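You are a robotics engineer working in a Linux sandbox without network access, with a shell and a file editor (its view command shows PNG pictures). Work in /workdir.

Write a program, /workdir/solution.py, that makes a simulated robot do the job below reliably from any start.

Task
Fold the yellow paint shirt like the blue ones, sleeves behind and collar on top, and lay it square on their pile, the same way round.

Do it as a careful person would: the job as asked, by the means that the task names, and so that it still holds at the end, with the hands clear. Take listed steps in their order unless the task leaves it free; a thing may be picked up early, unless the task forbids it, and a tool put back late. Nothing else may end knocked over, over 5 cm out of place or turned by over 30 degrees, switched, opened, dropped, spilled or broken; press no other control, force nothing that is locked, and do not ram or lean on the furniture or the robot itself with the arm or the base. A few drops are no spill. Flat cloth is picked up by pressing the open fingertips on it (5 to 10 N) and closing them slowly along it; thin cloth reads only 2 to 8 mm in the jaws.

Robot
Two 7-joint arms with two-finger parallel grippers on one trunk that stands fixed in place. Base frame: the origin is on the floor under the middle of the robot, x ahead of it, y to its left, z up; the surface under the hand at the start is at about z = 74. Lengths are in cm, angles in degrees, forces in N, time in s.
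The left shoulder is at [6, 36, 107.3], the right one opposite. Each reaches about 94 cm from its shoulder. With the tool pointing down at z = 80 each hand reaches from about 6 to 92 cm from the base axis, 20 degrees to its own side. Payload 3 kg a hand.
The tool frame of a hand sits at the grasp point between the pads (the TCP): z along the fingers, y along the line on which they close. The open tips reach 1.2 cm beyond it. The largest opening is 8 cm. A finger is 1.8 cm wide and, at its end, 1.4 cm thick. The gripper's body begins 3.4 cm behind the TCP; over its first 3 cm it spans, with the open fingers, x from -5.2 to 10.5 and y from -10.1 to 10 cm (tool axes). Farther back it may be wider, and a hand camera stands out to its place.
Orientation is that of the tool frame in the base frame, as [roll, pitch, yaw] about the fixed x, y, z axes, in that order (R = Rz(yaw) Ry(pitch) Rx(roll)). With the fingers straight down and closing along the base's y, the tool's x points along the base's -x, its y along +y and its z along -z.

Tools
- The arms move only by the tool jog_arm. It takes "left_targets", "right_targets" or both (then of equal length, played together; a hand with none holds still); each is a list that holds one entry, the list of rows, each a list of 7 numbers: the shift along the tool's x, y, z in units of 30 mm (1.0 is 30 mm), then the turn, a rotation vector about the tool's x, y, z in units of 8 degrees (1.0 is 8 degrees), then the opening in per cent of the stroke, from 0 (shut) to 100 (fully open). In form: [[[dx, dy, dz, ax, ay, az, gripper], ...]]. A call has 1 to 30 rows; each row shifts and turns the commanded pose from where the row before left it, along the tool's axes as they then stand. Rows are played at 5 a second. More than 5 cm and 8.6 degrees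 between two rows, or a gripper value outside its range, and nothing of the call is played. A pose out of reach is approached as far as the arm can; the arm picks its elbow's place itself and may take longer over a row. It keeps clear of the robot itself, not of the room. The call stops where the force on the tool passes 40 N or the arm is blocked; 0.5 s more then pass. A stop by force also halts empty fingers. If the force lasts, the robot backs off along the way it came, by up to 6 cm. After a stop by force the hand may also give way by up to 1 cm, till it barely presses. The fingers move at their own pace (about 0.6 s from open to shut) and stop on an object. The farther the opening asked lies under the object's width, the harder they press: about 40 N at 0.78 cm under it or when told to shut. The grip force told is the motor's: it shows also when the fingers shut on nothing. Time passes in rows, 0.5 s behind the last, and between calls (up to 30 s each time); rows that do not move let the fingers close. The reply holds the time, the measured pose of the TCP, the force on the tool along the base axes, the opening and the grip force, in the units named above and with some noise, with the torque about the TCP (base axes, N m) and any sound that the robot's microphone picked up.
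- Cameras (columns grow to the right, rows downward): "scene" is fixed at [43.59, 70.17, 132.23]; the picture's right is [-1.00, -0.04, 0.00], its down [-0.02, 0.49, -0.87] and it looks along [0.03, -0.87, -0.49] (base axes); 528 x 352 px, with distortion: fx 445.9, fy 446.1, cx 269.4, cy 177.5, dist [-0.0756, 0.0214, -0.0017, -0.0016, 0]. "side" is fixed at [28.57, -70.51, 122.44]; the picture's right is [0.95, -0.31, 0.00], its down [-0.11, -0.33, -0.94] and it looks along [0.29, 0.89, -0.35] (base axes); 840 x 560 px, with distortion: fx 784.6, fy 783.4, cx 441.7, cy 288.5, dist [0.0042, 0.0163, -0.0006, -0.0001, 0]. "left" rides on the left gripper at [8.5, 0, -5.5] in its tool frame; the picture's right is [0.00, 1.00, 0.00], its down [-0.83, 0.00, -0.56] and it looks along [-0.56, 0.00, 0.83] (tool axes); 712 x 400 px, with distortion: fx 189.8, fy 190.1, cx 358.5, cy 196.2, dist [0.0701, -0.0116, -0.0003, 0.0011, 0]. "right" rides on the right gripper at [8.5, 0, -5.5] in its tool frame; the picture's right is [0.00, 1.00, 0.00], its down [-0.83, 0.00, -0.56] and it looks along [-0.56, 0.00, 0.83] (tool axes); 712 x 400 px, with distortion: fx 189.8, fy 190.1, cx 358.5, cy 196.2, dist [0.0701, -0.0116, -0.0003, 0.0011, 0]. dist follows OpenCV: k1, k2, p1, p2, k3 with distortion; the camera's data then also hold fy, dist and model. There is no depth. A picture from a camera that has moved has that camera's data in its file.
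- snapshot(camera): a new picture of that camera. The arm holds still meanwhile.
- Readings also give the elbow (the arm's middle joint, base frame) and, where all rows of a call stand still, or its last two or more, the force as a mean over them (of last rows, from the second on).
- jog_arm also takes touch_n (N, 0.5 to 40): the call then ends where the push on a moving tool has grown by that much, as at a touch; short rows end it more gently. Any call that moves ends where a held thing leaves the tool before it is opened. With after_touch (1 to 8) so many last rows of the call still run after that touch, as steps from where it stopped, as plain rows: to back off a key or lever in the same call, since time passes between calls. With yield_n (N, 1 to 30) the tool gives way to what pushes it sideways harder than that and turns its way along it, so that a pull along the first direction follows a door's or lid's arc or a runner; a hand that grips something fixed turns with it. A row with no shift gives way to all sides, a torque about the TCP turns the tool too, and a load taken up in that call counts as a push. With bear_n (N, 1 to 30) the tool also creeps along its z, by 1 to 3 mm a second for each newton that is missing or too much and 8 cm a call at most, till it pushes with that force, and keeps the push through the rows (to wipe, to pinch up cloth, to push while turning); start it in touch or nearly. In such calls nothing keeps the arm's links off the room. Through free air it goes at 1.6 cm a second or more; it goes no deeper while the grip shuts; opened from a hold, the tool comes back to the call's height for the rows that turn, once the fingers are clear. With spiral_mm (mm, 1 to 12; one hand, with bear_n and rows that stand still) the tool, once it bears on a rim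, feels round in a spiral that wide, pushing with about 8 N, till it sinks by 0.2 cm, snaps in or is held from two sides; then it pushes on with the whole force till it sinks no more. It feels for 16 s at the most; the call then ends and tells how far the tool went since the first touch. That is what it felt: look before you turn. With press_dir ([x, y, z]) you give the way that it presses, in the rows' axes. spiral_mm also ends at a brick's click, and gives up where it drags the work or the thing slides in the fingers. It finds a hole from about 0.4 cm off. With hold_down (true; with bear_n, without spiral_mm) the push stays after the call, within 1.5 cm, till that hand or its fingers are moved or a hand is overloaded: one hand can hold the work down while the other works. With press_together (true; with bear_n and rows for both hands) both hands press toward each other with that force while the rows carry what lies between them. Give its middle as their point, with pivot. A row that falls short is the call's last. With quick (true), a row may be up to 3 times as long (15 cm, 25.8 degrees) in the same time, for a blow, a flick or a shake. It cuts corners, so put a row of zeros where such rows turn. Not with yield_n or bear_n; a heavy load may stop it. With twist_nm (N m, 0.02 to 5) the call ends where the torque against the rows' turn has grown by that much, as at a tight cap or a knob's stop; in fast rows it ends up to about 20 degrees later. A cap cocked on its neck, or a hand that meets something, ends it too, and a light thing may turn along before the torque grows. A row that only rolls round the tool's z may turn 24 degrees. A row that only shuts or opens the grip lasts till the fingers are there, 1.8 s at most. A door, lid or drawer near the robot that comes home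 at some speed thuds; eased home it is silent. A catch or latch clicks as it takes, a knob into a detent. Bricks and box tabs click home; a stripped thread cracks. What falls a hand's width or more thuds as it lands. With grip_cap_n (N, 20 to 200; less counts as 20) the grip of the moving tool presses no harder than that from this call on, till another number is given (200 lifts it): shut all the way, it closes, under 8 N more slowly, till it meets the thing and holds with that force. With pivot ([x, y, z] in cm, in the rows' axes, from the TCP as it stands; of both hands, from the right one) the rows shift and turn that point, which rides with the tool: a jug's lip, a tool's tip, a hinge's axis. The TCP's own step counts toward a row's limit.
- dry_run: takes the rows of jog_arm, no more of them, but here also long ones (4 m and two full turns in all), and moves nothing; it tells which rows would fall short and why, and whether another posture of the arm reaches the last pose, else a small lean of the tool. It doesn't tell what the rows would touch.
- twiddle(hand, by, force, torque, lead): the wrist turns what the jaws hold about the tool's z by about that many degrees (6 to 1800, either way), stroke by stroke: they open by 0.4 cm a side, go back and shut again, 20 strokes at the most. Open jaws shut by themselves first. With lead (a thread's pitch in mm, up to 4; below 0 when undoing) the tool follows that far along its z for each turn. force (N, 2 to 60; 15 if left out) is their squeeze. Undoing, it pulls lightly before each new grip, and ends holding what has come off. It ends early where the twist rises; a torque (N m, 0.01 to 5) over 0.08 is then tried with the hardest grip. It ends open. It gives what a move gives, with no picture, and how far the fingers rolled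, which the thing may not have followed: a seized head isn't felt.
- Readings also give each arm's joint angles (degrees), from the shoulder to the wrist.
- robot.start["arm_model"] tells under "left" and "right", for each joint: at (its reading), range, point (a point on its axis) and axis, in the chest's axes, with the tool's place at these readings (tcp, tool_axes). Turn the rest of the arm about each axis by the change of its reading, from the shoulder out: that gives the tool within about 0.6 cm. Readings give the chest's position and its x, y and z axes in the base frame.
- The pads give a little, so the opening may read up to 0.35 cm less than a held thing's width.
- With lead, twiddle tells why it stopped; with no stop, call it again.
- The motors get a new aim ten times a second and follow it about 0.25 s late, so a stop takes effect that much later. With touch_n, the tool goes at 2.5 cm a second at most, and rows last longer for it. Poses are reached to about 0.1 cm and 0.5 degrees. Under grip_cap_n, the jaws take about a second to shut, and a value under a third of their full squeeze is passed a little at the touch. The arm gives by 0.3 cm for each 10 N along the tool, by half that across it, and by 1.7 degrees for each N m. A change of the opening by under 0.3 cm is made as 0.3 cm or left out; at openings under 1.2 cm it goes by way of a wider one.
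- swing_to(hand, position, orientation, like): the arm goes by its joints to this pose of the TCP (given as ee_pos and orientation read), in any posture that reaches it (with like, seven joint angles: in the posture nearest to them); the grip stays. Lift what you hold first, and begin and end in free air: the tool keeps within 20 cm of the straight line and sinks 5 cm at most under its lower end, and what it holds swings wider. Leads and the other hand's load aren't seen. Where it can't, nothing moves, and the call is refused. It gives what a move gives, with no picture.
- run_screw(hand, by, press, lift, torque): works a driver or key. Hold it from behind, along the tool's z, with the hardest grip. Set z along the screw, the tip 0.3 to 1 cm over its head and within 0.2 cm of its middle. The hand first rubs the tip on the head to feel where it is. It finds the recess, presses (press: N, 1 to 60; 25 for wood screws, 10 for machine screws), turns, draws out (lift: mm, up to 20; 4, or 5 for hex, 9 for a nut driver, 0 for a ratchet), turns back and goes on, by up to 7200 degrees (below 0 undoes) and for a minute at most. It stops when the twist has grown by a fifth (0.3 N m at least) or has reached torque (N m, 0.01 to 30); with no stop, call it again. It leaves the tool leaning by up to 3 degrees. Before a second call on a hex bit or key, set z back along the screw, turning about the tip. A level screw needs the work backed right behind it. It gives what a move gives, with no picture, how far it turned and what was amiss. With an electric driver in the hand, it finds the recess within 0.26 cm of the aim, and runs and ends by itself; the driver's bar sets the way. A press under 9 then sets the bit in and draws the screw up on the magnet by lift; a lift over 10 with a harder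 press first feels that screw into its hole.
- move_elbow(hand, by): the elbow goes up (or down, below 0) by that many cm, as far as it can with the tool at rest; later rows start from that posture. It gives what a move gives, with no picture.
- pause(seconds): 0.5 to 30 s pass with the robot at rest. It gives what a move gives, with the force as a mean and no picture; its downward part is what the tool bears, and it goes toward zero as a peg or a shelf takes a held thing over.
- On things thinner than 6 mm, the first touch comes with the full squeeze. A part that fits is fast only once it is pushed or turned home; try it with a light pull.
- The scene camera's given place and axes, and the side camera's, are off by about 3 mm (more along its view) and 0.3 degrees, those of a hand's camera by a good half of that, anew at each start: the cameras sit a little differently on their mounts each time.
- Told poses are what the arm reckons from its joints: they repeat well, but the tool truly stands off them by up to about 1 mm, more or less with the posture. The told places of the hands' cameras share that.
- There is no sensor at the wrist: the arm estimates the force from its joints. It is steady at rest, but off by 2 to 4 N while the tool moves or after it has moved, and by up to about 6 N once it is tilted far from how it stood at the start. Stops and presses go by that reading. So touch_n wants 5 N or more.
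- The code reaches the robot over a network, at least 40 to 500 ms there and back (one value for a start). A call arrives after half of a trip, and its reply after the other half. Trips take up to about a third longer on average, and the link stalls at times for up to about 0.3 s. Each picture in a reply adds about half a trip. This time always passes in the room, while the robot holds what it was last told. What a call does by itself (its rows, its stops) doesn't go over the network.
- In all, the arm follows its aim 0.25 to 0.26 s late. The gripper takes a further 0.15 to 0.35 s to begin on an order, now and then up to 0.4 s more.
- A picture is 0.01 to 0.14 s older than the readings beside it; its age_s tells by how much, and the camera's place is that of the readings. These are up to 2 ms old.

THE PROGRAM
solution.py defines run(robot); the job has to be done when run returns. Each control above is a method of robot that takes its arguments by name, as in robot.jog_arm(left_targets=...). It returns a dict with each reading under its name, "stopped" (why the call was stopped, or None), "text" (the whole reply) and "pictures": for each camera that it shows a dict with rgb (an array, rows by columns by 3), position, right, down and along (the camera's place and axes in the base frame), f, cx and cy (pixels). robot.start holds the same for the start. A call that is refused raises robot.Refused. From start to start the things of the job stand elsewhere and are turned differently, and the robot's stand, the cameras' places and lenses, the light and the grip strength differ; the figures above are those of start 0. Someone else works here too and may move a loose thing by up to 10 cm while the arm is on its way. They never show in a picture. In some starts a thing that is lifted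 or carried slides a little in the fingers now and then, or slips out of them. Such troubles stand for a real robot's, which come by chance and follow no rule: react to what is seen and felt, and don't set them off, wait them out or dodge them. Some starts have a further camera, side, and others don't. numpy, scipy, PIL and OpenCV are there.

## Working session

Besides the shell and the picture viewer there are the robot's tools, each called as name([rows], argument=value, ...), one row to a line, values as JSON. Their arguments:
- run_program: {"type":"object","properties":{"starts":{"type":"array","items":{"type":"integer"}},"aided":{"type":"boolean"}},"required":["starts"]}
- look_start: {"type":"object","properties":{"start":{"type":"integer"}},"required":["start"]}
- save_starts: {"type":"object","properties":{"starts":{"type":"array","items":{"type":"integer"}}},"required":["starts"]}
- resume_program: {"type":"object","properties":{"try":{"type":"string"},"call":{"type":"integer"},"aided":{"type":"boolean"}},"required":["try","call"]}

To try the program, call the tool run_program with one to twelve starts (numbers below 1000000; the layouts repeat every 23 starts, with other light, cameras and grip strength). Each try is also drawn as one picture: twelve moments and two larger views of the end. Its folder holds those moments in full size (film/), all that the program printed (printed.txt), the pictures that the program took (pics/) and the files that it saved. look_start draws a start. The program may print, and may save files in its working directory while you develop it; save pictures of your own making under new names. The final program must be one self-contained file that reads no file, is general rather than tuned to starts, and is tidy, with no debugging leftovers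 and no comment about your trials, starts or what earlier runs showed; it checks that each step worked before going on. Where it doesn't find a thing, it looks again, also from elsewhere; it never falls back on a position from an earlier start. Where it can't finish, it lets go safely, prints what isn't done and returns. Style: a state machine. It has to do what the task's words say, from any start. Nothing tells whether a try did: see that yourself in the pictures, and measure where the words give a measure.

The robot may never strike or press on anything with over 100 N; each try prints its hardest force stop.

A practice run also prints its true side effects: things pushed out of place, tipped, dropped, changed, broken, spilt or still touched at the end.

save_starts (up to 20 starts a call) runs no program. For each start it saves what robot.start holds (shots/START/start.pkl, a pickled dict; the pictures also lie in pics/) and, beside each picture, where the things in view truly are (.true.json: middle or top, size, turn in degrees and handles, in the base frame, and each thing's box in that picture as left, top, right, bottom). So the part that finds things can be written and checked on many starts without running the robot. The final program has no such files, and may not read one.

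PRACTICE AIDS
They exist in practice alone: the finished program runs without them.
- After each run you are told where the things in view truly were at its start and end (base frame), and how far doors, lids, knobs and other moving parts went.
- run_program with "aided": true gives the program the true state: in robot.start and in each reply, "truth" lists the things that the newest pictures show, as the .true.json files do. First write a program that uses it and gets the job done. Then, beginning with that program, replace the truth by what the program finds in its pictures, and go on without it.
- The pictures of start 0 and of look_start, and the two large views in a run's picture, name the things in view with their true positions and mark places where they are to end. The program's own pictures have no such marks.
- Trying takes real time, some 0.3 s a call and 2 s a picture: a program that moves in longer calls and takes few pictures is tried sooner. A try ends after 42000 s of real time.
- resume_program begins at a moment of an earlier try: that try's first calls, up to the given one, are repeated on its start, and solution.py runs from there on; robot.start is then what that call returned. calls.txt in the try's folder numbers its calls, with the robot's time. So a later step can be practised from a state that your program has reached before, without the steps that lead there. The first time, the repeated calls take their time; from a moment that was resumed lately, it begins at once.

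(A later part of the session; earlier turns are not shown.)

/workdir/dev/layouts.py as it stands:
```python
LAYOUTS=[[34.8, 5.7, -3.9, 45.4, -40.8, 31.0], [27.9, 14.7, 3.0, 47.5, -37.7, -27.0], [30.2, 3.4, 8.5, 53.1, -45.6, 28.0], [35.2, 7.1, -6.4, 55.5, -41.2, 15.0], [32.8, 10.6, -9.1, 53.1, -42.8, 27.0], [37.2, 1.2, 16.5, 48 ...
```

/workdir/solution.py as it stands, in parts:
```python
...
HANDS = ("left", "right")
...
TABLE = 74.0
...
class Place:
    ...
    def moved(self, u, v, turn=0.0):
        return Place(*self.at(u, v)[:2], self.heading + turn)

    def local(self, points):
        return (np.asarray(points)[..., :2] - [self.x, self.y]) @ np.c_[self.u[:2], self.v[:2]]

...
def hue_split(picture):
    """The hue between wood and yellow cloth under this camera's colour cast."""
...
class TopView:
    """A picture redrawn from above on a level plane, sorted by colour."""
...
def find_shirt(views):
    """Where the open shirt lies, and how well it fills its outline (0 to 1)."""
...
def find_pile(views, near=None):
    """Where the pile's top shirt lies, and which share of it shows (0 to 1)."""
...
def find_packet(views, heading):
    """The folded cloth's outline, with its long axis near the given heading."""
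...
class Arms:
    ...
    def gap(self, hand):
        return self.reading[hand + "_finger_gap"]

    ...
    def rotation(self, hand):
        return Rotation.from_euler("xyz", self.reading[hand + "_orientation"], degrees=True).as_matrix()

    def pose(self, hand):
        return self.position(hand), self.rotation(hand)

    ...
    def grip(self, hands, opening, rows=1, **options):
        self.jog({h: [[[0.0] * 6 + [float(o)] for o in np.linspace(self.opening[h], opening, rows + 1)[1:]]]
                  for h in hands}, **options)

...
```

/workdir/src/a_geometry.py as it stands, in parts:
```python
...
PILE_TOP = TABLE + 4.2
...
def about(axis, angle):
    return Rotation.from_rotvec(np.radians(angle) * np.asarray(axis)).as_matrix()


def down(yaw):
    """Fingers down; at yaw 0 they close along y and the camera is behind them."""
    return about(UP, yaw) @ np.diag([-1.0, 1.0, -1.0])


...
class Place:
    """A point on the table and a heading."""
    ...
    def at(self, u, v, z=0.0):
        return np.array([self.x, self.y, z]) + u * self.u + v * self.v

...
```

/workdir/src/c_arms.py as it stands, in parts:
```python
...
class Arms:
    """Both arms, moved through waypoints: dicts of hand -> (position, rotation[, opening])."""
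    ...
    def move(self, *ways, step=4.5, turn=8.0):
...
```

run_program(starts=[0], aided=true)

```text
start 0: the program ran to its end; ended at 7 s after 24 calls; force stops 0; side effects: none; picture: runs/009_start0/film.png
truly, at the start (base frame, cm): yellow paint shirt middle [57.9, 4.1, 74.2], its own corners (two of the hem, then the upper outer ends) [[35.9, 22.3, 74.2], [33.7, -11.0, 74.2], [67.6, -21.9, 74.3], [71.1, 28.5, 74.3]], the middle of its top edge [78.1, 2.7, 74.2], 100% lying open; folded blue paint shirt middle [45.4, -40.8, 77.1], turned -59.0 degrees; folded blue paint shirt middle [45.9, -40.3, 75.0], turned -61.0 degrees
truly, at the end (base frame, cm): yellow paint shirt middle [57.9, 4.1, 74.2], its own corners (two of the hem, then the upper outer ends) [[35.9, 22.3, 74.2], [33.7, -11.0, 74.2], [67.6, -21.9, 74.3], [71.1, 28.5, 74.3]], the middle of its top edge [78.1, 2.7, 74.2], 100% lying open
10.0, 69.9, 55.0), (10.0, 63.3, 45.0), (10.0, 59.3, 28.0), (10.0, 57.5, 17.5), (10.0, 55.4, 5.0), (10.0, 57.4, 15.0)] 
     right hand would fall short: row 7 (row 7: the arm can't take that pose from this posture; short by 0.6 cm and 2.0 degrees; another posture of the arm reaches the last pose) 0.9
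18 (47.0, -44.4, 13.0) [(10.0, 69.7, 40.0), (10.0, 70.5, 55.0), (10.0, 70.1, 55.0), (10.0, 69.0, 45.0), (10.0, 69.1, 38.0), (10.0, 69.1, 35.0), (10.0, 68.7, 20.0), (10.0, 68.7, 20.0)] 
     right hand would fall short: row 8 (row 8: the arm would meet the robot's body; short by 12.7 cm and 0.0 degrees; another posture of the arm reaches the last pose) 1.6
19 (52.8, -39.5, -18.0) [(10.0, 66.7, 40.0), (35.0, 71.3, 55.0), (17.5, 70.4, 55.0), (10.0, 64.9, 45.0), (10.0, 61.3, 25.5), (10.0, 59.7, 17.5), (10.0, 57.9, 5.0), (10.0, 59.6, 12.5)] 
     right hand would fall short: row 7 (row 7: the arm would meet the robot's body; short by 1.7 cm and 5.0 degrees; another posture of the arm reaches the last pose) 1.2
20 (42.6, -40.3, 15.0) [(10.0, 64.7, 40.0), (10.0, 64.9, 55.0), (10.0, 64.6, 55.0), (10.0, 64.1, 35.0), (10.0, 64.7, 15.5), (10.0, 64.9, 7.5), (10.0, 64.6, 0.0), (10.0, 64.3, 5.0)] 
     left hand would fall short: row 6, 7, 8 (row 6: the arm would meet the other arm; short by 2.4 cm and 2.0 degrees; no clear posture reaches the last pose from here; it does with the tool turned by [-12.0, 8.0, -5.0] degrees about the base axes) / right hand would fall short: row 6 (row 6: the arm would meet the robot's body; short by 1.4 cm and 3.0 degrees; another posture of the arm reaches the last pose) 3.1
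21 (42.6, -40.2, 3.0) [(10.0, 63.0, 40.0), (10.0, 64.9, 55.0), (10.0, 64.2, 55.0), (10.0, 61.9, 25.0), (10.0, 61.1, 5.5), (10.0, 60.8, 0.0), (10.0, 60.1, 0.0), (10.0, 60.5, 0.0)] 
     left hand would fall short: row 3, 6 (row 3: the arm would meet the other arm; short by 1.3 cm and 0.0 degrees; another posture of the arm reaches the last pose) / right hand would fall short: row 3, 6 (row 3: joint 6 at its end (1 is at the shoulder); short by 2.2 cm and 0.0 degrees; another posture of the arm reaches the last pose) 2.1
22 (51.5, -39.3, -20.0) [(10.0, 65.9, 40.0), (35.0, 70.7, 55.0), (10.0, 70.2, 55.0), (10.0, 64.1, 42.5), (10.0, 60.4, 20.5), (10.0, 58.7, 12.5), (10.0, 56.9, 0.0), (10.0, 58.7, 10.0)] 
     right hand would fall short: row 7 (row 7: the arm would meet the robot's body; short by 3.0 cm and 9.0 degrees; another posture of the arm reaches the last pose) 1.1
```

```bash
cd /workdir; sed -e 's/; another posture of the arm reaches the last pose//g' -e 's/ hand would fall short//g' runs/009_start0/printed.txt | cut -c1-420
```

```text
t: 4.4
left_ee_pos: [50.69, 24.91, 101.05]
left_orientation: [179.8, 0.1, 92.7]
left_ft_force: [0.2, -1.0, -0.6]
left_wrist_torque: [-0.1, -0.16, 0.02]
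left_finger_gap: 8.0
left_gripper_force: 0.0
left_joint angles: [18.9, -10.6, -5.0, 140.2, -1.1, 50.1, -72.5]
left_elbow: [8.39, 35.92, 139.9]
right_ee_pos: [51.31, 11.03, 100.89]
right_orientation: [179.8, -0.3, -87.2]
right_ft_force: [-0.3, 0.9, -0.9]
right_wrist_torque: [-0.12, -0.25, 0.06]
right_finger_gap: 8.0
right_gripper_force: 0.1
right_joint angles: [26.5, 23.1, 22.5, 98.2, -10.0, 61.0, -40.5]
right_elbow: [21.98, -24.5, 133.4]
left joints allow a turn about the tool's z of: [140.0, -20.0]
right joints allow a turn about the tool's z of: [0.0, -190.0]
chest position: [0.01, -0.03, 107.29]
chest axes: [[1.0, 0.0001, -0.0001], [-0.0001, 1.0, 0.0002], [0.0001, -0.0002, 1.0]]
0 (45.4, -40.8, 31.0) [(10.0, 69.3, 40.0), (10.0, 67.8, 55.0), (10.0, 67.9, 55.0), (10.0, 69.5, 45.0), (15.0, 69.7, 38.0), (17.5, 69.9, 35.0), (17.5, 69.8, 25.0), (12.5, 70.2, 20.0)] 
     left: row 6, 7 (row 6: the arm would meet the other arm; short by 2.0 cm and 2.0 degrees; no clear posture reaches the last pose from here; it does with the tool turned by [-13.0, 4.0, -6.0] degrees about the base axes) / right: row 6 (row 6: the arm would meet the other arm; short by 1.4 cm and 1.0 degrees) 1.6
1 (47.5, -37.7, -27.0) [(10.0, 62.9, 40.0), (10.0, 68.8, 55.0), (10.0, 67.6, 55.0), (10.0, 61.0, 27.5), (10.0, 57.0, 8.0), (10.0, 55.2, 0.0), (10.0, 53.0, 0.0), (10.0, 55.0, 0.0)] 
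     left: row 8 (row 8: the arm would meet the other arm; short by 7.7 cm and 3.0 degrees) / right: row 5, 7, 8 (row 5: the arm would meet the robot's body; short by 9.4 cm and 19.0 degrees) 1.2
2 (53.1, -45.6, 28.0) [(27.5, 70.2, 40.0), (27.5, 69.9, 55.0), (25.0, 70.4, 55.0), (27.5, 70.5, 45.0), (35.0, 70.3, 38.0), (35.0, 71.0, 35.0), (35.0, 70.8, 25.0), (30.0, 70.4, 20.0)] 
     right: row 8 (row 8: the arm would meet the other arm; short by 2.4 cm and 1.0 degrees) 1.8
3 (55.5, -41.2, 15.0) [(12.5, 69.9, 40.0), (17.5, 70.1, 55.0), (15.0, 70.2, 55.0), (10.0, 69.8, 45.0), (10.0, 69.4, 38.0), (10.0, 69.3, 35.0), (10.0, 68.8, 25.0), (10.0, 69.0, 20.0)] 
     left: row 1, 7 (row 1: the arm would meet the other arm; short by 17.7 cm and 13.0 degrees) 1.2
4 (53.1, -42.8, 27.0) [(17.5, 70.5, 40.0), (17.5, 70.1, 55.0), (17.5, 70.0, 55.0), (17.5, 70.4, 45.0), (22.5, 70.2, 38.0), (25.0, 70.1, 35.0), (25.0, 69.9, 25.0), (20.0, 70.2, 20.0)] 
     right: row 7 (row 7: the arm would meet the other arm; short by 1.2 cm and 3.0 degrees) 1.7
5 (48.1, -35.0, -27.0) [(10.0, 61.0, 40.0), (10.0, 67.0, 55.0), (10.0, 65.8, 55.0), (10.0, 59.1, 27.5), (10.0, 55.1, 8.0), (10.0, 53.2, 0.0), (10.0, 50.9, 0.0), (10.0, 52.9, 0.0)] 
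     right: row 7, 8 (row 7: joint 4 at its end (1 is at the shoulder); short by 3.4 cm and 0.0 degrees) 0.9
6 (43.7, -43.1, -4.0) [(10.0, 65.6, 40.0), (10.0, 68.4, 55.0), (10.0, 67.5, 55.0), (10.0, 64.2, 30.0), (10.0, 62.6, 8.0), (10.0, 61.9, 0.0), (10.0, 61.0, 0.0), (10.0, 61.8, 0.0)] 
     left: row 3, 6 (row 3: the arm would meet the other arm; short by 2.4 cm and 0.0 degrees) / right: row 3, 6 (row 3: the arm would meet the other arm; short by 2.5 cm and 0.0 degrees) 2.1
7 (49.5, -37.3, 25.0) [(10.0, 66.2, 40.0), (10.0, 65.8, 55.0), (10.0, 65.6, 55.0), (10.0, 65.9, 45.0), (10.0, 66.9, 38.0), (10.0, 67.4, 35.0), (10.0, 67.1, 25.0), (10.0, 66.6, 20.0)] 
     right: row 8 (row 8: the arm would meet the robot's body; short by 9.0 cm and 4.0 degrees) 2.0
8 (52.9, -41.6, -3.0) [(10.0, 68.4, 40.0), (20.0, 70.5, 55.0), (15.0, 70.2, 55.0), (10.0, 66.8, 45.0), (10.0, 64.8, 38.0), (10.0, 63.8, 27.5), (10.0, 62.7, 12.5), (10.0, 63.8, 20.0)] 
     right: row 8 (row 8: the arm would meet the robot's body; short by 12.7 cm and 7.0 degrees) 2.8
9 (47.5, -37.7, 0.0) [(10.0, 62.5, 40.0), (10.0, 65.3, 55.0), (10.0, 64.5, 55.0), (10.0, 61.1, 37.5), (10.0, 59.7, 15.5), (10.0, 59.0, 7.5), (10.0, 58.1, 0.0), (10.0, 58.8, 5.0)] 
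     right: row 7, 8 (row 7: the arm would meet the robot's body; short by 4.0 cm and 8.0 degrees) 1.0
10 (43.3, -48.7, -5.0) [(10.0, 70.5, 40.0), (32.5, 70.5, 55.0), (25.0, 70.3, 55.0), (10.0, 69.1, 37.5), (10.0, 67.6, 18.0), (10.0, 66.9, 10.0), (10.0, 66.0, 0.0), (10.0, 66.8, 7.5)] 
     right: row 7, 8 (row 7: the arm would meet the robot's body; short by 4.1 cm and 10.0 degrees) 1.9
11 (50.0, -44.2, -10.0) [(10.0, 69.1, 40.0), (35.0, 71.5, 55.0), (35.0, 70.7, 55.0), (10.0, 67.4, 45.0), (10.0, 64.9, 25.5), (10.0, 63.7, 17.5), (10.0, 62.4, 5.0), (10.0, 63.7, 12.5)] 
     right: row 7, 8 (row 7: the arm would meet the robot's body; short by 1.7 cm and 5.0 degrees) 1.6
12 (45.1, -36.7, -10.0) [(10.0, 60.2, 37.5), (10.0, 64.2, 55.0), (10.0, 63.2, 55.0), (10.0, 58.6, 22.5), (10.0, 56.2, 3.0), (10.0, 55.1, 0.0), (10.0, 53.8, 0.0), (10.0, 55.0, 0.0)] 
     left: row 4 (row 4: the arm would meet the other arm; short by 7.2 cm and 6.0 degrees) / right: row 2, 3, 4, 6, 7, 8 (row 2: joint 6 at its end (1 is at the shoulder); short by 0.9 cm and 2.0 degrees) 2.1
13 (51.4, -38.4, 1.0) [(10.0, 65.0, 40.0), (10.0, 68.0, 55.0), (10.0, 67.1, 55.0), (10.0, 63.6, 45.0), (10.0, 62.0, 30.5), (10.0, 61.3, 20.0), (10.0, 60.3, 7.5), (10.0, 61.1, 17.5)] 
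     right: row 7, 8 (row 7: the arm would meet the robot's body; short by 0.8 cm and 2.0 degrees) 1.2
14 (54.1, -46.3, -17.0) [(35.0, 70.7, 40.0), (35.0, 77.2, 55.0), (35.0, 76.2, 55.0), (20.0, 70.4, 45.0), (10.0, 67.8, 38.0), (10.0, 66.3, 27.5), (10.0, 64.6, 15.0), (10.0, 66.3, 20.0)] 
     left: row 2, 3, 4 (row 2: the arm is stretched; short by 7.3 cm and 12.0 degrees) / right: row 8 (row 8: the arm would meet the robot's body; short by 11.4 cm and 4.0 degrees) 1.5
15 (60.7, -50.6, 5.0) [(35.0, 75.8, 40.0), (35.0, 79.9, 55.0), (35.0, 79.2, 55.0), (35.0, 75.6, 45.0), (35.0, 73.9, 38.0), (35.0, 73.1, 35.0), (35.0, 71.6, 25.0), (35.0, 71.0, 20.0)] 
     left: row 1, 2, 3, 4, 5, 6, 7 (row 1: the arm is stretched; short by 4.9 cm and 4.0 degrees) 0.9
16 (53.8, -41.3, 26.0) [(15.0, 70.1, 40.0), (15.0, 69.9, 55.0), (12.5, 70.5, 55.0), (15.0, 69.8, 45.0), (17.5, 70.1, 38.0), (20.0, 69.9, 35.0), (17.5, 70.3, 25.0), (15.0, 70.3, 20.0)] 
     right: row 8 (row 8: the arm would meet the other arm; short by 8.1 cm and 3.0 degrees) 2.0
17 (53.7, -36.7, -23.0) [(10.0, 65.3, 40.0), (35.0, 70.8, 55.0), (10.0, 69.9, 55.0), (10.0, 63.3, 45.0), (10.0, 59.3, 28.0), (10.0, 57.5, 17.5), (10.0, 55.4, 5.0), (10.0, 57.4, 15.0)] 
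     right: row 7 (row 7: the arm can't take that pose from this posture; short by 0.6 cm and 2.0 degrees) 0.9
18 (47.0, -44.4, 13.0) [(10.0, 69.7, 40.0), (10.0, 70.5, 55.0), (10.0, 70.1, 55.0), (10.0, 69.0, 45.0), (10.0, 69.1, 38.0), (10.0, 69.1, 35.0), (10.0, 68.7, 20.0), (10.0, 68.7, 20.0)] 
     right: row 8 (row 8: the arm would meet the robot's body; short by 12.7 cm and 0.0 degrees) 1.6
19 (52.8, -39.5, -18.0) [(10.0, 66.7, 40.0), (35.0, 71.3, 55.0), (17.5, 70.4, 55.0), (10.0, 64.9, 45.0), (10.0, 61.3, 25.5), (10.0, 59.7, 17.5), (10.0, 57.9, 5.0), (10.0, 59.6, 12.5)] 
     right: row 7 (row 7: the arm would meet the robot's body; short by 1.7 cm and 5.0 degrees) 1.2
20 (42.6, -40.3, 15.0) [(10.0, 64.7, 40.0), (10.0, 64.9, 55.0), (10.0, 64.6, 55.0), (10.0, 64.1, 35.0), (10.0, 64.7, 15.5), (10.0, 64.9, 7.5), (10.0, 64.6, 0.0), (10.0, 64.3, 5.0)] 
     left: row 6, 7, 8 (row 6: the arm would meet the other arm; short by 2.4 cm and 2.0 degrees; no clear posture reaches the last pose from here; it does with the tool turned by [-12.0, 8.0, -5.0] degrees about the base axes) / right: row 6 (row 6: the arm would meet the robot's body; short by 1.4 cm and 3.0 degrees) 3.1
21 (42.6, -40.2, 3.0) [(10.0, 63.0, 40.0), (10.0, 64.9, 55.0), (10.0, 64.2, 55.0), (10.0, 61.9, 25.0), (10.0, 61.1, 5.5), (10.0, 60.8, 0.0), (10.0, 60.1, 0.0), (10.0, 60.5, 0.0)] 
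     left: row 3, 6 (row 3: the arm would meet the other arm; short by 1.3 cm and 0.0 degrees) / right: row 3, 6 (row 3: joint 6 at its end (1 is at the shoulder); short by 2.2 cm and 0.0 degrees) 2.1
22 (51.5, -39.3, -20.0) [(10.0, 65.9, 40.0), (35.0, 70.7, 55.0), (10.0, 70.2, 55.0), (10.0, 64.1, 42.5), (10.0, 60.4, 20.5), (10.0, 58.7, 12.5), (10.0, 56.9, 0.0), (10.0, 58.7, 10.0)] 
     right: row 7 (row 7: the arm would meet the robot's body; short by 3.0 cm and 9.0 degrees) 1.1
```

```bash
cd /workdir; cat > dev/e7.py <<'E'
import re
SHOULDER={'left':np.array([6,36,107.3]),'right':np.array([6,-36,107.3])}
def stretch(hand,p,R):
    z=R[:,2]; d=p-20.7*z-SHOULDER[hand]; al=d@z
    return np.hypot(al,np.sqrt(d@d-al*al)-8.8)
def cramp(p,R): return np.linalg.norm(p-20.7*R[:,2]-SHOULDER['right'])
def hold(pl,u,h,lean,w=7.,reach=70.7,r0=15,rr=15,cr=36,lmax=30):
    pL,pR=pl.at(u,w,PILE_TOP+h),pl.at(u,-w,PILE_TOP+h)
    for roll in np.arange(r0,36,2.5):
        RL=about(pl.v,-lean)@about(pl.u,-roll)@down(pl.heading-90)
        if stretch('left',pL,RL)<=reach: break
    for lr in np.arange(min(lean,lmax),-1,-2.5):
        RR=about(pl.v,-lr)@about(pl.u,rr)@down(pl.heading+90)
        if cramp(pR,RR)>=cr: break
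    return {'left':(pL,RL),'right':(pR,RR)},(float(roll),round(float(stretch('left',pL,RL)),1),float(lr))
def dry(A,ways):
    rows={h+'_targets':A.rows(h,[(*w[h][:2],50) for w in ways],limited=False) for h in ways[0]}
    t=A.robot.dry_run(**rows)['text'].replace('\n',' / ')
    t=re.sub(r'; (another|no clear)[^/]*','',t).replace(' hand would fall short','').replace('the arm would meet','meet').replace('every row is in reach','OK')
    return t[:300]
def pair(pl,z,w=7.,r=0): return {'left':(pl.at(0,w,z),about(pl.u,-r)@down(pl.heading-90)),'right':(pl.at(0,-w,z),about(pl.u,r)@down(pl.heading+90))}
def run(robot):
    A=Arms(robot)
    A.move(pair(Place(51,5,0),101,15),pair(Place(51,18,3),101))
    for i,(*_,px,py,a) in enumerate(LAYOUTS):
        if i in (14,15): continue
        pl=Place(px,py,a); print(i,(px,py,a))
        for name,kw,ls in (('A',dict(lmax=0),1),('B',dict(lmax=30),1),('C',dict(lmax=30,rr=25,r0=20),1)):
            H=[hold(pl,*w,**kw) for w in ((2,24,40),(11,23,50),(9.5,20,50),(0,11,40),(-7,4.5,33),(-10.2,2.8,30),(-11.5,4,25))]+[hold(pl,-6,18,25,w=11,**kw)]
            print('   ',name,[h[1][2] for h in H],dry(A,[pair(Place(58,-5,a/2),102,r=15)]+[h[0] for h in H]),flush=True)
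E
(cat src/a_geometry.py src/b_vision.py src/c_arms.py dev/layouts.py; echo "import time"; cat dev/e7.py) > solution.py
```

```text
(no output)
```

run_program(starts=[0], aided=true)

```text
start 0: the program ran to its end; ended at 11 s after 64 calls; force stops 0; side effects: none; picture: runs/010_start0/film.png
truly, at the start (base frame, cm): yellow paint shirt middle [57.9, 4.1, 74.2], its own corners (two of the hem, then the upper outer ends) [[35.9, 22.3, 74.2], [33.7, -11.0, 74.2], [67.6, -21.9, 74.3], [71.1, 28.5, 74.3]], the middle of its top edge [78.1, 2.7, 74.2], 100% lying open; folded blue paint shirt middle [45.4, -40.8, 77.1], turned -59.0 degrees; folded blue paint shirt middle [45.9, -40.3, 75.0], turned -61.0 degrees
truly, at the end (base frame, cm): yellow paint shirt middle [57.9, 4.1, 74.2], its own corners (two of the hem, then the upper outer ends) [[35.9, 22.3, 74.2], [33.7, -11.0, 74.2], [67.6, -21.9, 74.3], [71.1, 28.5, 74.3]], the middle of its top edge [78.1, 2.7, 74.2], 100% lying open
0, 25.0] OK
    C [30.0, 30.0, 30.0, 30.0, 30.0, 22.5, 17.5, 25.0] OK
9 (47.5, -37.7, 0.0)
    A [0.0, 0.0, 0.0, 0.0, 0.0, 0.0, 0.0, 0.0] OK
    B [30.0, 30.0, 30.0, 22.5, 2.5, 0.0, 0.0, 15.0] OK
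    C [30.0, 30.0, 30.0, 30.0, 10.0, 0.0, 0.0, 22.5] OK
10 (43.3, -48.7, -5.0)
    A [0.0, 0.0, 0.0, 0.0, 0.0, 0.0, 0.0, 0.0] OK
    B [30.0, 30.0, 30.0, 27.5, 7.5, 0.0, 0.0, 22.5] OK
    C [30.0, 30.0, 30.0, 30.0, 20.0, 10.0, 5.0, 25.0] OK
11 (50.0, -44.2, -10.0)
    A [0.0, 0.0, 0.0, 0.0, 0.0, 0.0, 0.0, 0.0] OK
    B [30.0, 30.0, 30.0, 30.0, 12.5, 2.5, 0.0, 22.5] OK
    C [30.0, 30.0, 30.0, 30.0, 17.5, 10.0, 5.0, 25.0] OK
12 (45.1, -36.7, -10.0)
    A [0.0, 0.0, 0.0, 0.0, 0.0, 0.0, 0.0, 0.0] OK
    B [22.5, 30.0, 30.0, 7.5, 0.0, 0.0, 0.0, 0.0] OK
    C [25.0, 30.0, 30.0, 10.0, 0.0, 0.0, 0.0, 0.0] OK
13 (51.4, -38.4, 1.0)
    A [0.0, 0.0, 0.0, 0.0, 0.0, 0.0, 0.0, 0.0] OK
    B [30.0, 30.0, 30.0, 30.0, 17.5, 7.5, 5.0, 25.0] OK
    C [30.0, 30.0, 30.0, 30.0, 27.5, 17.5, 10.0, 25.0] OK
16 (53.8, -41.3, 26.0)
    A [0.0, 0.0, 0.0, 0.0, 0.0, 0.0, 0.0, 0.0] OK
    B [30.0, 30.0, 30.0, 30.0, 30.0, 30.0, 25.0, 25.0] OK
    C [30.0, 30.0, 30.0, 30.0, 30.0, 30.0, 25.0, 25.0] OK
17 (53.7, -36.7, -23.0)
    A [0.0, 0.0, 0.0, 0.0, 0.0, 0.0, 0.0, 0.0] OK
    B [30.0, 30.0, 30.0, 25.0, 5.0, 0.0, 0.0, 7.5] OK
    C [30.0, 30.0, 30.0, 25.0, 5.0, 0.0, 0.0, 7.5] OK
18 (47.0, -44.4, 13.0)
    A [0.0, 0.0, 0.0, 0.0, 0.0, 0.0, 0.0, 0.0] OK
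    B [30.0, 30.0, 30.0, 30.0, 30.0, 27.5, 20.0, 25.0] left: row 8, 9 (row 8: meet the other arm; short by 1.7 cm and 5.0 degrees
    C [30.0, 30.0, 30.0, 30.0, 30.0, 30.0, 25.0, 25.0] OK
19 (52.8, -39.5, -18.0)
    A [0.0, 0.0, 0.0, 0.0, 0.0, 0.0, 0.0, 0.0] OK
    B [30.0, 30.0, 30.0, 27.5, 7.5, 0.0, 0.0, 12.5] OK
    C [30.0, 30.0, 30.0, 30.0, 10.0, 0.0, 0.0, 15.0] OK
20 (42.6, -40.3, 15.0)
    A [0.0, 0.0, 0.0, 0.0, 0.0, 0.0, 0.0, 0.0] left: row 8, 9 (row 8: meet the other arm; short by 0.9 cm and 3.0 degrees
    B [30.0, 30.0, 30.0, 27.5, 7.5, 0.0, 0.0, 25.0] OK
    C [30.0, 30.0, 30.0, 30.0, 22.5, 15.0, 7.5, 25.0] left: row 9 (row 9: meet the other arm; short by 14.7 cm and 0.0 degrees
21 (42.6, -40.2, 3.0)
    A [0.0, 0.0, 0.0, 0.0, 0.0, 0.0, 0.0, 0.0] OK
    B [27.5, 30.0, 30.0, 15.0, 0.0, 0.0, 0.0, 10.0] OK
    C [30.0, 30.0, 30.0, 22.5, 2.5, 0.0, 0.0, 17.5] OK
22 (51.5, -39.3, -20.0)
    A [0.0, 0.0, 0.0, 0.0, 0.0, 0.0, 0.0, 0.0] OK
    B [30.0, 30.0, 30.0, 22.5, 2.5, 0.0, 0.0, 7.5] OK
    C [30.0, 30.0, 30.0, 25.0, 2.5, 0.0, 0.0, 10.0] OK
```

```bash
cd /workdir; cut -c1-330 runs/010_start0/printed.txt
```

```text
0 (45.4, -40.8, 31.0)
    A [0.0, 0.0, 0.0, 0.0, 0.0, 0.0, 0.0, 0.0] left: row 7, 9 (row 7: meet the other arm; short by 1.2 cm and 1.0 degrees
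    B [30.0, 30.0, 30.0, 30.0, 30.0, 30.0, 25.0, 25.0] left: row 7, 8, 9 (row 7: meet the other arm; short by 2.6 cm and 2.0 degrees/ right: row 8 (row 8: meet the other arm; short by 1.0 cm and 3.0 degrees
    C [30.0, 30.0, 30.0, 30.0, 30.0, 30.0, 25.0, 25.0] left: row 8, 9 (row 8: meet the other arm; short by 0.4 cm and 1.0 degrees
1 (47.5, -37.7, -27.0)
    A [0.0, 0.0, 0.0, 0.0, 0.0, 0.0, 0.0, 0.0] OK
    B [17.5, 30.0, 30.0, 5.0, 0.0, 0.0, 0.0, 0.0] OK
    C [17.5, 30.0, 30.0, 5.0, 0.0, 0.0, 0.0, 0.0] OK
2 (53.1, -45.6, 28.0)
    A [0.0, 0.0, 0.0, 0.0, 0.0, 0.0, 0.0, 0.0] OK
    B [30.0, 30.0, 30.0, 30.0, 30.0, 30.0, 25.0, 25.0] OK
    C [30.0, 30.0, 30.0, 30.0, 30.0, 30.0, 25.0, 25.0] OK
3 (55.5, -41.2, 15.0)
    A [0.0, 0.0, 0.0, 0.0, 0.0, 0.0, 0.0, 0.0] OK
    B [30.0, 30.0, 30.0, 30.0, 30.0, 30.0, 25.0, 25.0] OK
    C [30.0, 30.0, 30.0, 30.0, 30.0, 30.0, 25.0, 25.0] OK
4 (53.1, -42.8, 27.0)
    A [0.0, 0.0, 0.0, 0.0, 0.0, 0.0, 0.0, 0.0] OK
    B [30.0, 30.0, 30.0, 30.0, 30.0, 30.0, 25.0, 25.0] OK
    C [30.0, 30.0, 30.0, 30.0, 30.0, 30.0, 25.0, 25.0] OK
5 (48.1, -35.0, -27.0)
    A [0.0, 0.0, 0.0, 0.0, 0.0, 0.0, 0.0, 0.0] OK
    B [17.5, 30.0, 30.0, 5.0, 0.0, 0.0, 0.0, 0.0] OK
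    C [17.5, 30.0, 30.0, 2.5, 0.0, 0.0, 0.0, 0.0] OK
6 (43.7, -43.1, -4.0)
    A [0.0, 0.0, 0.0, 0.0, 0.0, 0.0, 0.0, 0.0] OK
    B [30.0, 30.0, 30.0, 17.5, 0.0, 0.0, 0.0, 10.0] OK
    C [30.0, 30.0, 30.0, 25.0, 5.0, 0.0, 0.0, 17.5] OK
7 (49.5, -37.3, 25.0)
    A [0.0, 0.0, 0.0, 0.0, 0.0, 0.0, 0.0, 0.0] OK
    B [30.0, 30.0, 30.0, 30.0, 30.0, 30.0, 25.0, 25.0] left: row 9 (row 9: meet the other arm; short by 15.2 cm and 0.0 degrees
    C [30.0, 30.0, 30.0, 30.0, 30.0, 30.0, 25.0, 25.0] OK
8 (52.9, -41.6, -3.0)
    A [0.0, 0.0, 0.0, 0.0, 0.0, 0.0, 0.0, 0.0] OK
    B [30.0, 30.0, 30.0, 30.0, 22.5, 15.0, 10.0, 25.0] OK
    C [30.0, 30.0, 30.0, 30.0, 30.0, 22.5, 17.5, 25.0] OK
9 (47.5, -37.7, 0.0)
    A [0.0, 0.0, 0.0, 0.0, 0.0, 0.0, 0.0, 0.0] OK
    B [30.0, 30.0, 30.0, 22.5, 2.5, 0.0, 0.0, 15.0] OK
    C [30.0, 30.0, 30.0, 30.0, 10.0, 0.0, 0.0, 22.5] OK
10 (43.3, -48.7, -5.0)
    A [0.0, 0.0, 0.0, 0.0, 0.0, 0.0, 0.0, 0.0] OK
    B [30.0, 30.0, 30.0, 27.5, 7.5, 0.0, 0.0, 22.5] OK
    C [30.0, 30.0, 30.0, 30.0, 20.0, 10.0, 5.0, 25.0] OK
11 (50.0, -44.2, -10.0)
    A [0.0, 0.0, 0.0, 0.0, 0.0, 0.0, 0.0, 0.0] OK
    B [30.0, 30.0, 30.0, 30.0, 12.5, 2.5, 0.0, 22.5] OK
    C [30.0, 30.0, 30.0, 30.0, 17.5, 10.0, 5.0, 25.0] OK
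12 (45.1, -36.7, -10.0)
    A [0.0, 0.0, 0.0, 0.0, 0.0, 0.0, 0.0, 0.0] OK
    B [22.5, 30.0, 30.0, 7.5, 0.0, 0.0, 0.0, 0.0] OK
    C [25.0, 30.0, 30.0, 10.0, 0.0, 0.0, 0.0, 0.0] OK
13 (51.4, -38.4, 1.0)
    A [0.0, 0.0, 0.0, 0.0, 0.0, 0.0, 0.0, 0.0] OK
    B [30.0, 30.0, 30.0, 30.0, 17.5, 7.5, 5.0, 25.0] OK
    C [30.0, 30.0, 30.0, 30.0, 27.5, 17.5, 10.0, 25.0] OK
16 (53.8, -41.3, 26.0)
    A [0.0, 0.0, 0.0, 0.0, 0.0, 0.0, 0.0, 0.0] OK
    B [30.0, 30.0, 30.0, 30.0, 30.0, 30.0, 25.0, 25.0] OK
    C [30.0, 30.0, 30.0, 30.0, 30.0, 30.0, 25.0, 25.0] OK
17 (53.7, -36.7, -23.0)
    A [0.0, 0.0, 0.0, 0.0, 0.0, 0.0, 0.0, 0.0] OK
    B [30.0, 30.0, 30.0, 25.0, 5.0, 0.0, 0.0, 7.5] OK
    C [30.0, 30.0, 30.0, 25.0, 5.0, 0.0, 0.0, 7.5] OK
18 (47.0, -44.4, 13.0)
    A [0.0, 0.0, 0.0, 0.0, 0.0, 0.0, 0.0, 0.0] OK
    B [30.0, 30.0, 30.0, 30.0, 30.0, 27.5, 20.0, 25.0] left: row 8, 9 (row 8: meet the other arm; short by 1.7 cm and 5.0 degrees
    C [30.0, 30.0, 30.0, 30.0, 30.0, 30.0, 25.0, 25.0] OK
19 (52.8, -39.5, -18.0)
    A [0.0, 0.0, 0.0, 0.0, 0.0, 0.0, 0.0, 0.0] OK
    B [30.0, 30.0, 30.0, 27.5, 7.5, 0.0, 0.0, 12.5] OK
    C [30.0, 30.0, 30.0, 30.0, 10.0, 0.0, 0.0, 15.0] OK
20 (42.6, -40.3, 15.0)
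    A [0.0, 0.0, 0.0, 0.0, 0.0, 0.0, 0.0, 0.0] left: row 8, 9 (row 8: meet the other arm; short by 0.9 cm and 3.0 degrees
    B [30.0, 30.0, 30.0, 27.5, 7.5, 0.0, 0.0, 25.0] OK
    C [30.0, 30.0, 30.0, 30.0, 22.5, 15.0, 7.5, 25.0] left: row 9 (row 9: meet the other arm; short by 14.7 cm and 0.0 degrees
21 (42.6, -40.2, 3.0)
    A [0.0, 0.0, 0.0, 0.0, 0.0, 0.0, 0.0, 0.0] OK
    B [27.5, 30.0, 30.0, 15.0, 0.0, 0.0, 0.0, 10.0] OK
    C [30.0, 30.0, 30.0, 22.5, 2.5, 0.0, 0.0, 17.5] OK
22 (51.5, -39.3, -20.0)
    A [0.0, 0.0, 0.0, 0.0, 0.0, 0.0, 0.0, 0.0] OK
    B [30.0, 30.0, 30.0, 22.5, 2.5, 0.0, 0.0, 7.5] OK
    C [30.0, 30.0, 30.0, 25.0, 2.5, 0.0, 0.0, 10.0] OK
```

```bash
cd /workdir; cat > src/d_poses.py <<'E'
# ---------------------------------------------------------------- hand poses

SHOULDER = {"left": np.array([6, 36, 107.3]), "right": np.array([6, -36, 107.3])}
SIDE = {"left": 1, "right": -1}
HAND_LENGTH, WRIST_OFFSET = 20.7, 8.8
LONGEST_ARM, SHORTEST_ARM = 70.9, 36.0     # shoulder to wrist, with a margin

SIDE_FOLD_V = 9.1                # the fold line, from the shirt's middle line
SIDE_GRIP_U = (2.0, 39.5)        # where the right and the left hand hold that line
HALF_FOLD_U = 21.2               # the cross fold, from the hem
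HALF_GRIP_V = 7.0                # where the hands hold it, to either side
HALF_GRIP_ROLL = 15.0


def along_side(line, z, v=0.0):
    """The hands at the two ends of a side fold, cameras outward."""
    half = (SIDE_GRIP_U[1] - SIDE_GRIP_U[0]) / 2
    return {"left": (line.at(half, v, z), down(line.heading - 180)),
            "right": (line.at(-half, v, z), down(line.heading))}


def leaning(place, hand, lean, roll):
    """Fingers that close along u, lean toward the collar and are rolled inward."""
    return (about(place.v, -lean) @ about(place.u, -SIDE[hand] * roll)
            @ down(place.heading - SIDE[hand] * 90))


def across(place, z, spread=HALF_GRIP_V, roll=HALF_GRIP_ROLL):
    """The hands side by side on the cross fold, cameras outward."""
    return {h: (place.at(0, SIDE[h] * spread, z), leaning(place, h, 0, roll)) for h in HANDS}


def from_shoulder(hand, position, rotation):
    """The vector from the shoulder to the back of the hand."""
    return position - HAND_LENGTH * rotation[:, 2] - SHOULDER[hand]


def stretch(hand, position, rotation):
    """The least distance from shoulder to wrist that this pose allows."""
    arm = from_shoulder(hand, position, rotation)
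    along = arm @ rotation[:, 2]
    return np.hypot(along, np.sqrt(arm @ arm - along ** 2) - WRIST_OFFSET)


def over_pile(pile, u, height, lean, rolls=(20, 25), spread=HALF_GRIP_V):
    """The cross fold held over the pile.

    The left hand rolls as far as its reach needs, and the right one leans less
    where its arm would be cramped.
    """
    left, right = (pile.at(u, SIDE[h] * spread, PILE_TOP + height) for h in HANDS)
    for roll in np.linspace(rolls[0], 35, 7):
        left_turn = leaning(pile, "left", lean, roll)
        if stretch("left", left, left_turn) <= LONGEST_ARM:
            break
    for right_lean in np.linspace(min(lean, 30), 0, 13):
        right_turn = leaning(pile, "right", right_lean, rolls[1])
        if np.linalg.norm(from_shoulder("right", right, right_turn)) >= SHORTEST_ARM:
            break
    return {"left": (left, left_turn), "right": (right, right_turn)}


def opened(way, opening):
    return {hand: (*pose[:2], opening) for hand, pose in way.items()}


E
cat > src/e_job.py <<'E'
# ---------------------------------------------------------------- the job

HOLDS_CLOTH = 0.15       # jaw gap with any cloth in it
HOLDS_FLAP = 0.43        # jaw gap with body and flap in it
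LOOK_OVER_PILE = (2, 24, 40)
LAY_ON_PILE = ((11, 23, 50), (9.5, 20, 50), (3, 15, 45), (-5.3, 7, 35), (-8.3, 4.3, 32), (-10, 2.8, 30))


class Job:
    def __init__(self, robot):
        self.robot, self.arms = robot, Arms(robot)
        self.splits = {}
        self.pictures = {}
        self.shirt = self.strip = self.pile = None

    def look(self, cameras=HANDS):
        self.pictures = {c: self.robot.snapshot(camera=c)["pictures"][c] for c in cameras}

    def views(self, z):
        for camera, picture in self.pictures.items():
            self.splits[camera] = self.splits.get(camera) or hue_split(picture)
        return [TopView(p, self.splits[c] or 36.5, z) for c, p in self.pictures.items()]

    def pinch(self, hands, force):
        self.arms.grip(hands, self.arms.opening[hands[0]], 4, bear_n=force)
        self.arms.grip(hands, 0, 4, bear_n=force)
        return min(self.arms.gap(h) for h in hands)

    def survey(self):
        self.pictures = {c: self.robot.start["pictures"][c] for c in HANDS}
        self.shirt, match = find_shirt(self.views(TABLE + 0.3))
        self.pile, shown = find_pile(self.views(PILE_TOP - 0.7))
        print("shirt", self.shirt, match, "pile", self.pile, shown)
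        return self.take_side

    def take_side(self):
        arms = self.arms
        line = self.shirt.moved(np.mean(SIDE_GRIP_U), SIDE_FOLD_V)
        arms.move({"left": (np.array([58, 25, 98]), down(-90), 50),
                   "right": (np.array([42, -10, 98]), down(line.heading), 50)},
                  along_side(line, TABLE + 12), along_side(line, TABLE + 7))
        self.look()
        arms.move(along_side(line, TABLE + 2.1))
        self.pinch(HANDS, 7)
        self.line = line
        return self.fold_sides

    def fold_sides(self):
        arms, line = self.arms, self.line
        board = Place(49.5, 27, 3)

        def held(right, height):
            return along_side(board, TABLE + height, -right)

        arms.move(along_side(line, TABLE + 6), along_side(line, TABLE + 26, -4), held(3, 37), held(0, 37), step=3)
        arms.move(held(2, 35.5), held(8, 32), held(32, 8), held(38, 3.5), step=2.2)
        arms.move(held(35, 5.5), held(5.2, 5.5), held(4.2, 4.2), held(3.2, 2.6), step=2.2)
        arms.grip(HANDS, 30)
        middle = board.moved(1.5, -12)
        arms.move(held(1.5, 4), held(1.5, 12), opened(across(middle, TABLE + 30, 17, 0), 65))
        self.look()
        self.strip = find_packet(self.views(TABLE + 0.7), board.heading)
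        print("strip", self.strip)
        return self.take_middle

    def take_middle(self):
        arms, strip = self.arms, self.strip
        self.line = line = strip.place.moved(HALF_FOLD_U - strip.length / 2, 0)
        arms.move(opened(across(line, TABLE + 7), 65))
        self.look()
        arms.move(across(line, TABLE + 2.6))
        if self.pinch(HANDS, 8) < HOLDS_FLAP:
            self.look()
            return None
        return self.carry

    def carry(self):
        arms = self.arms
        arms.move(across(self.line, TABLE + 27), step=2.5)
        arms.move(across(Place(58, -5, self.pile.heading / 2), TABLE + 28),
                  over_pile(self.pile, *LOOK_OVER_PILE), step=3.5, turn=6)
        self.look()
        self.pile, shown = find_pile(self.views(PILE_TOP - 0.7), self.pile)
        print("pile", self.pile, shown)
        return self.lay

    def lay(self):
        arms, pile = self.arms, self.pile
        arms.move(*[over_pile(pile, *point) for point in LAY_ON_PILE], step=2)
        self.look()
        arms.grip(HANDS, 35)
        arms.move(over_pile(pile, -11.5, 4, 28, (27, 25)), over_pile(pile, -10, 9, 25, (30, 25), 9), step=2)
        arms.move({"left": (pile.at(-5, 24, PILE_TOP + 26), leaning(pile, "left", 10, 10), 100),
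                   "right": (pile.at(-3, -14, PILE_TOP + 26), leaning(pile, "right", 0, 0), 100)})
        self.look()
        packet = find_packet(self.views(PILE_TOP + 1), pile.heading)
        print("packet", packet, pile.local([packet.place.x, packet.place.y]))
        return None


def run(robot):
    state = Job(robot).survey
    while state:
        state = state()
E
cat > dev/debug.py <<'E'


# ---- dev logging
class _Spy:
    def __init__(s, robot): s._r = robot; s.n = 0; s.lastT = None
    def __getattr__(s, k):
        f = getattr(s._r, k)
        if k in ('start', 'Refused'): return f
        def g(**kw):
            r = f(**kw); s.n += 1
            if k == 'dry_run': print(f'  [{s.n}] dry', r['text'][:200].replace('\n', ' / ')); return r
            if k != 'snapshot':
                print(f'  [{s.n}]', r['t'], *[f'{a}={b}' for a, b in kw.items() if 'targets' not in a], r['stopped'] or '',
                      *[f"| {h[0]} {np.round(r[h+'_ee_pos'],1).tolist()} Fz{r[h+'_ft_force'][2]} g{r[h+'_finger_gap']}" for h in HANDS], flush=True)
                extra = [l for l in r['text'].split('\n') if not l.startswith(('left', 'right', 'chest', 't:', 'stops so'))]
                if extra: print('     ', extra)
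            elif 'truth' in r:
                y = [t for t in r['truth'] if 'yellow' in t['name']]
                if y and (s.lastT != s.n - 1): print(f'  [{s.n}] T', *[f"{a}={b}" for a, b in y[0].items() if a not in ('name', 'lies_open')])
                if y: s.lastT = s.n
            return r
        return g
_run = run
def run(robot): _run(_Spy(robot))
E
cat > dev/build.sh <<'E'
#!/bin/bash
# build.sh [extra files...]
cd /workdir; cat src/[a-z]_*.py "$@" > solution.py; python3 -m py_compile solution.py && echo built
E
chmod +x dev/build.sh; python3 - <<'E'
s=open('/workdir/src/e_job.py').read()
s=s.replace("""        self.look()
        self.pile, shown = find_pile(self.views(PILE_TOP - 0.7), self.pile)""","""        self.look()
        self.pile, shown = find_pile(self.views(PILE_TOP - 0.7), self.pile)
        self.robot.snapshot(camera="side")""").replace("""        self.look()
        arms.grip(HANDS, 35)""","""        self.look(("left", "right", "side", "scene"))
        arms.grip(HANDS, 35)""").replace("""        print("packet",""","""        self.look(("side", "scene"))
        print("packet",""")
open('/workdir/src/e_job.py','w').write(s)
E
dev/build.sh dev/debug.py
```

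```text
built
```

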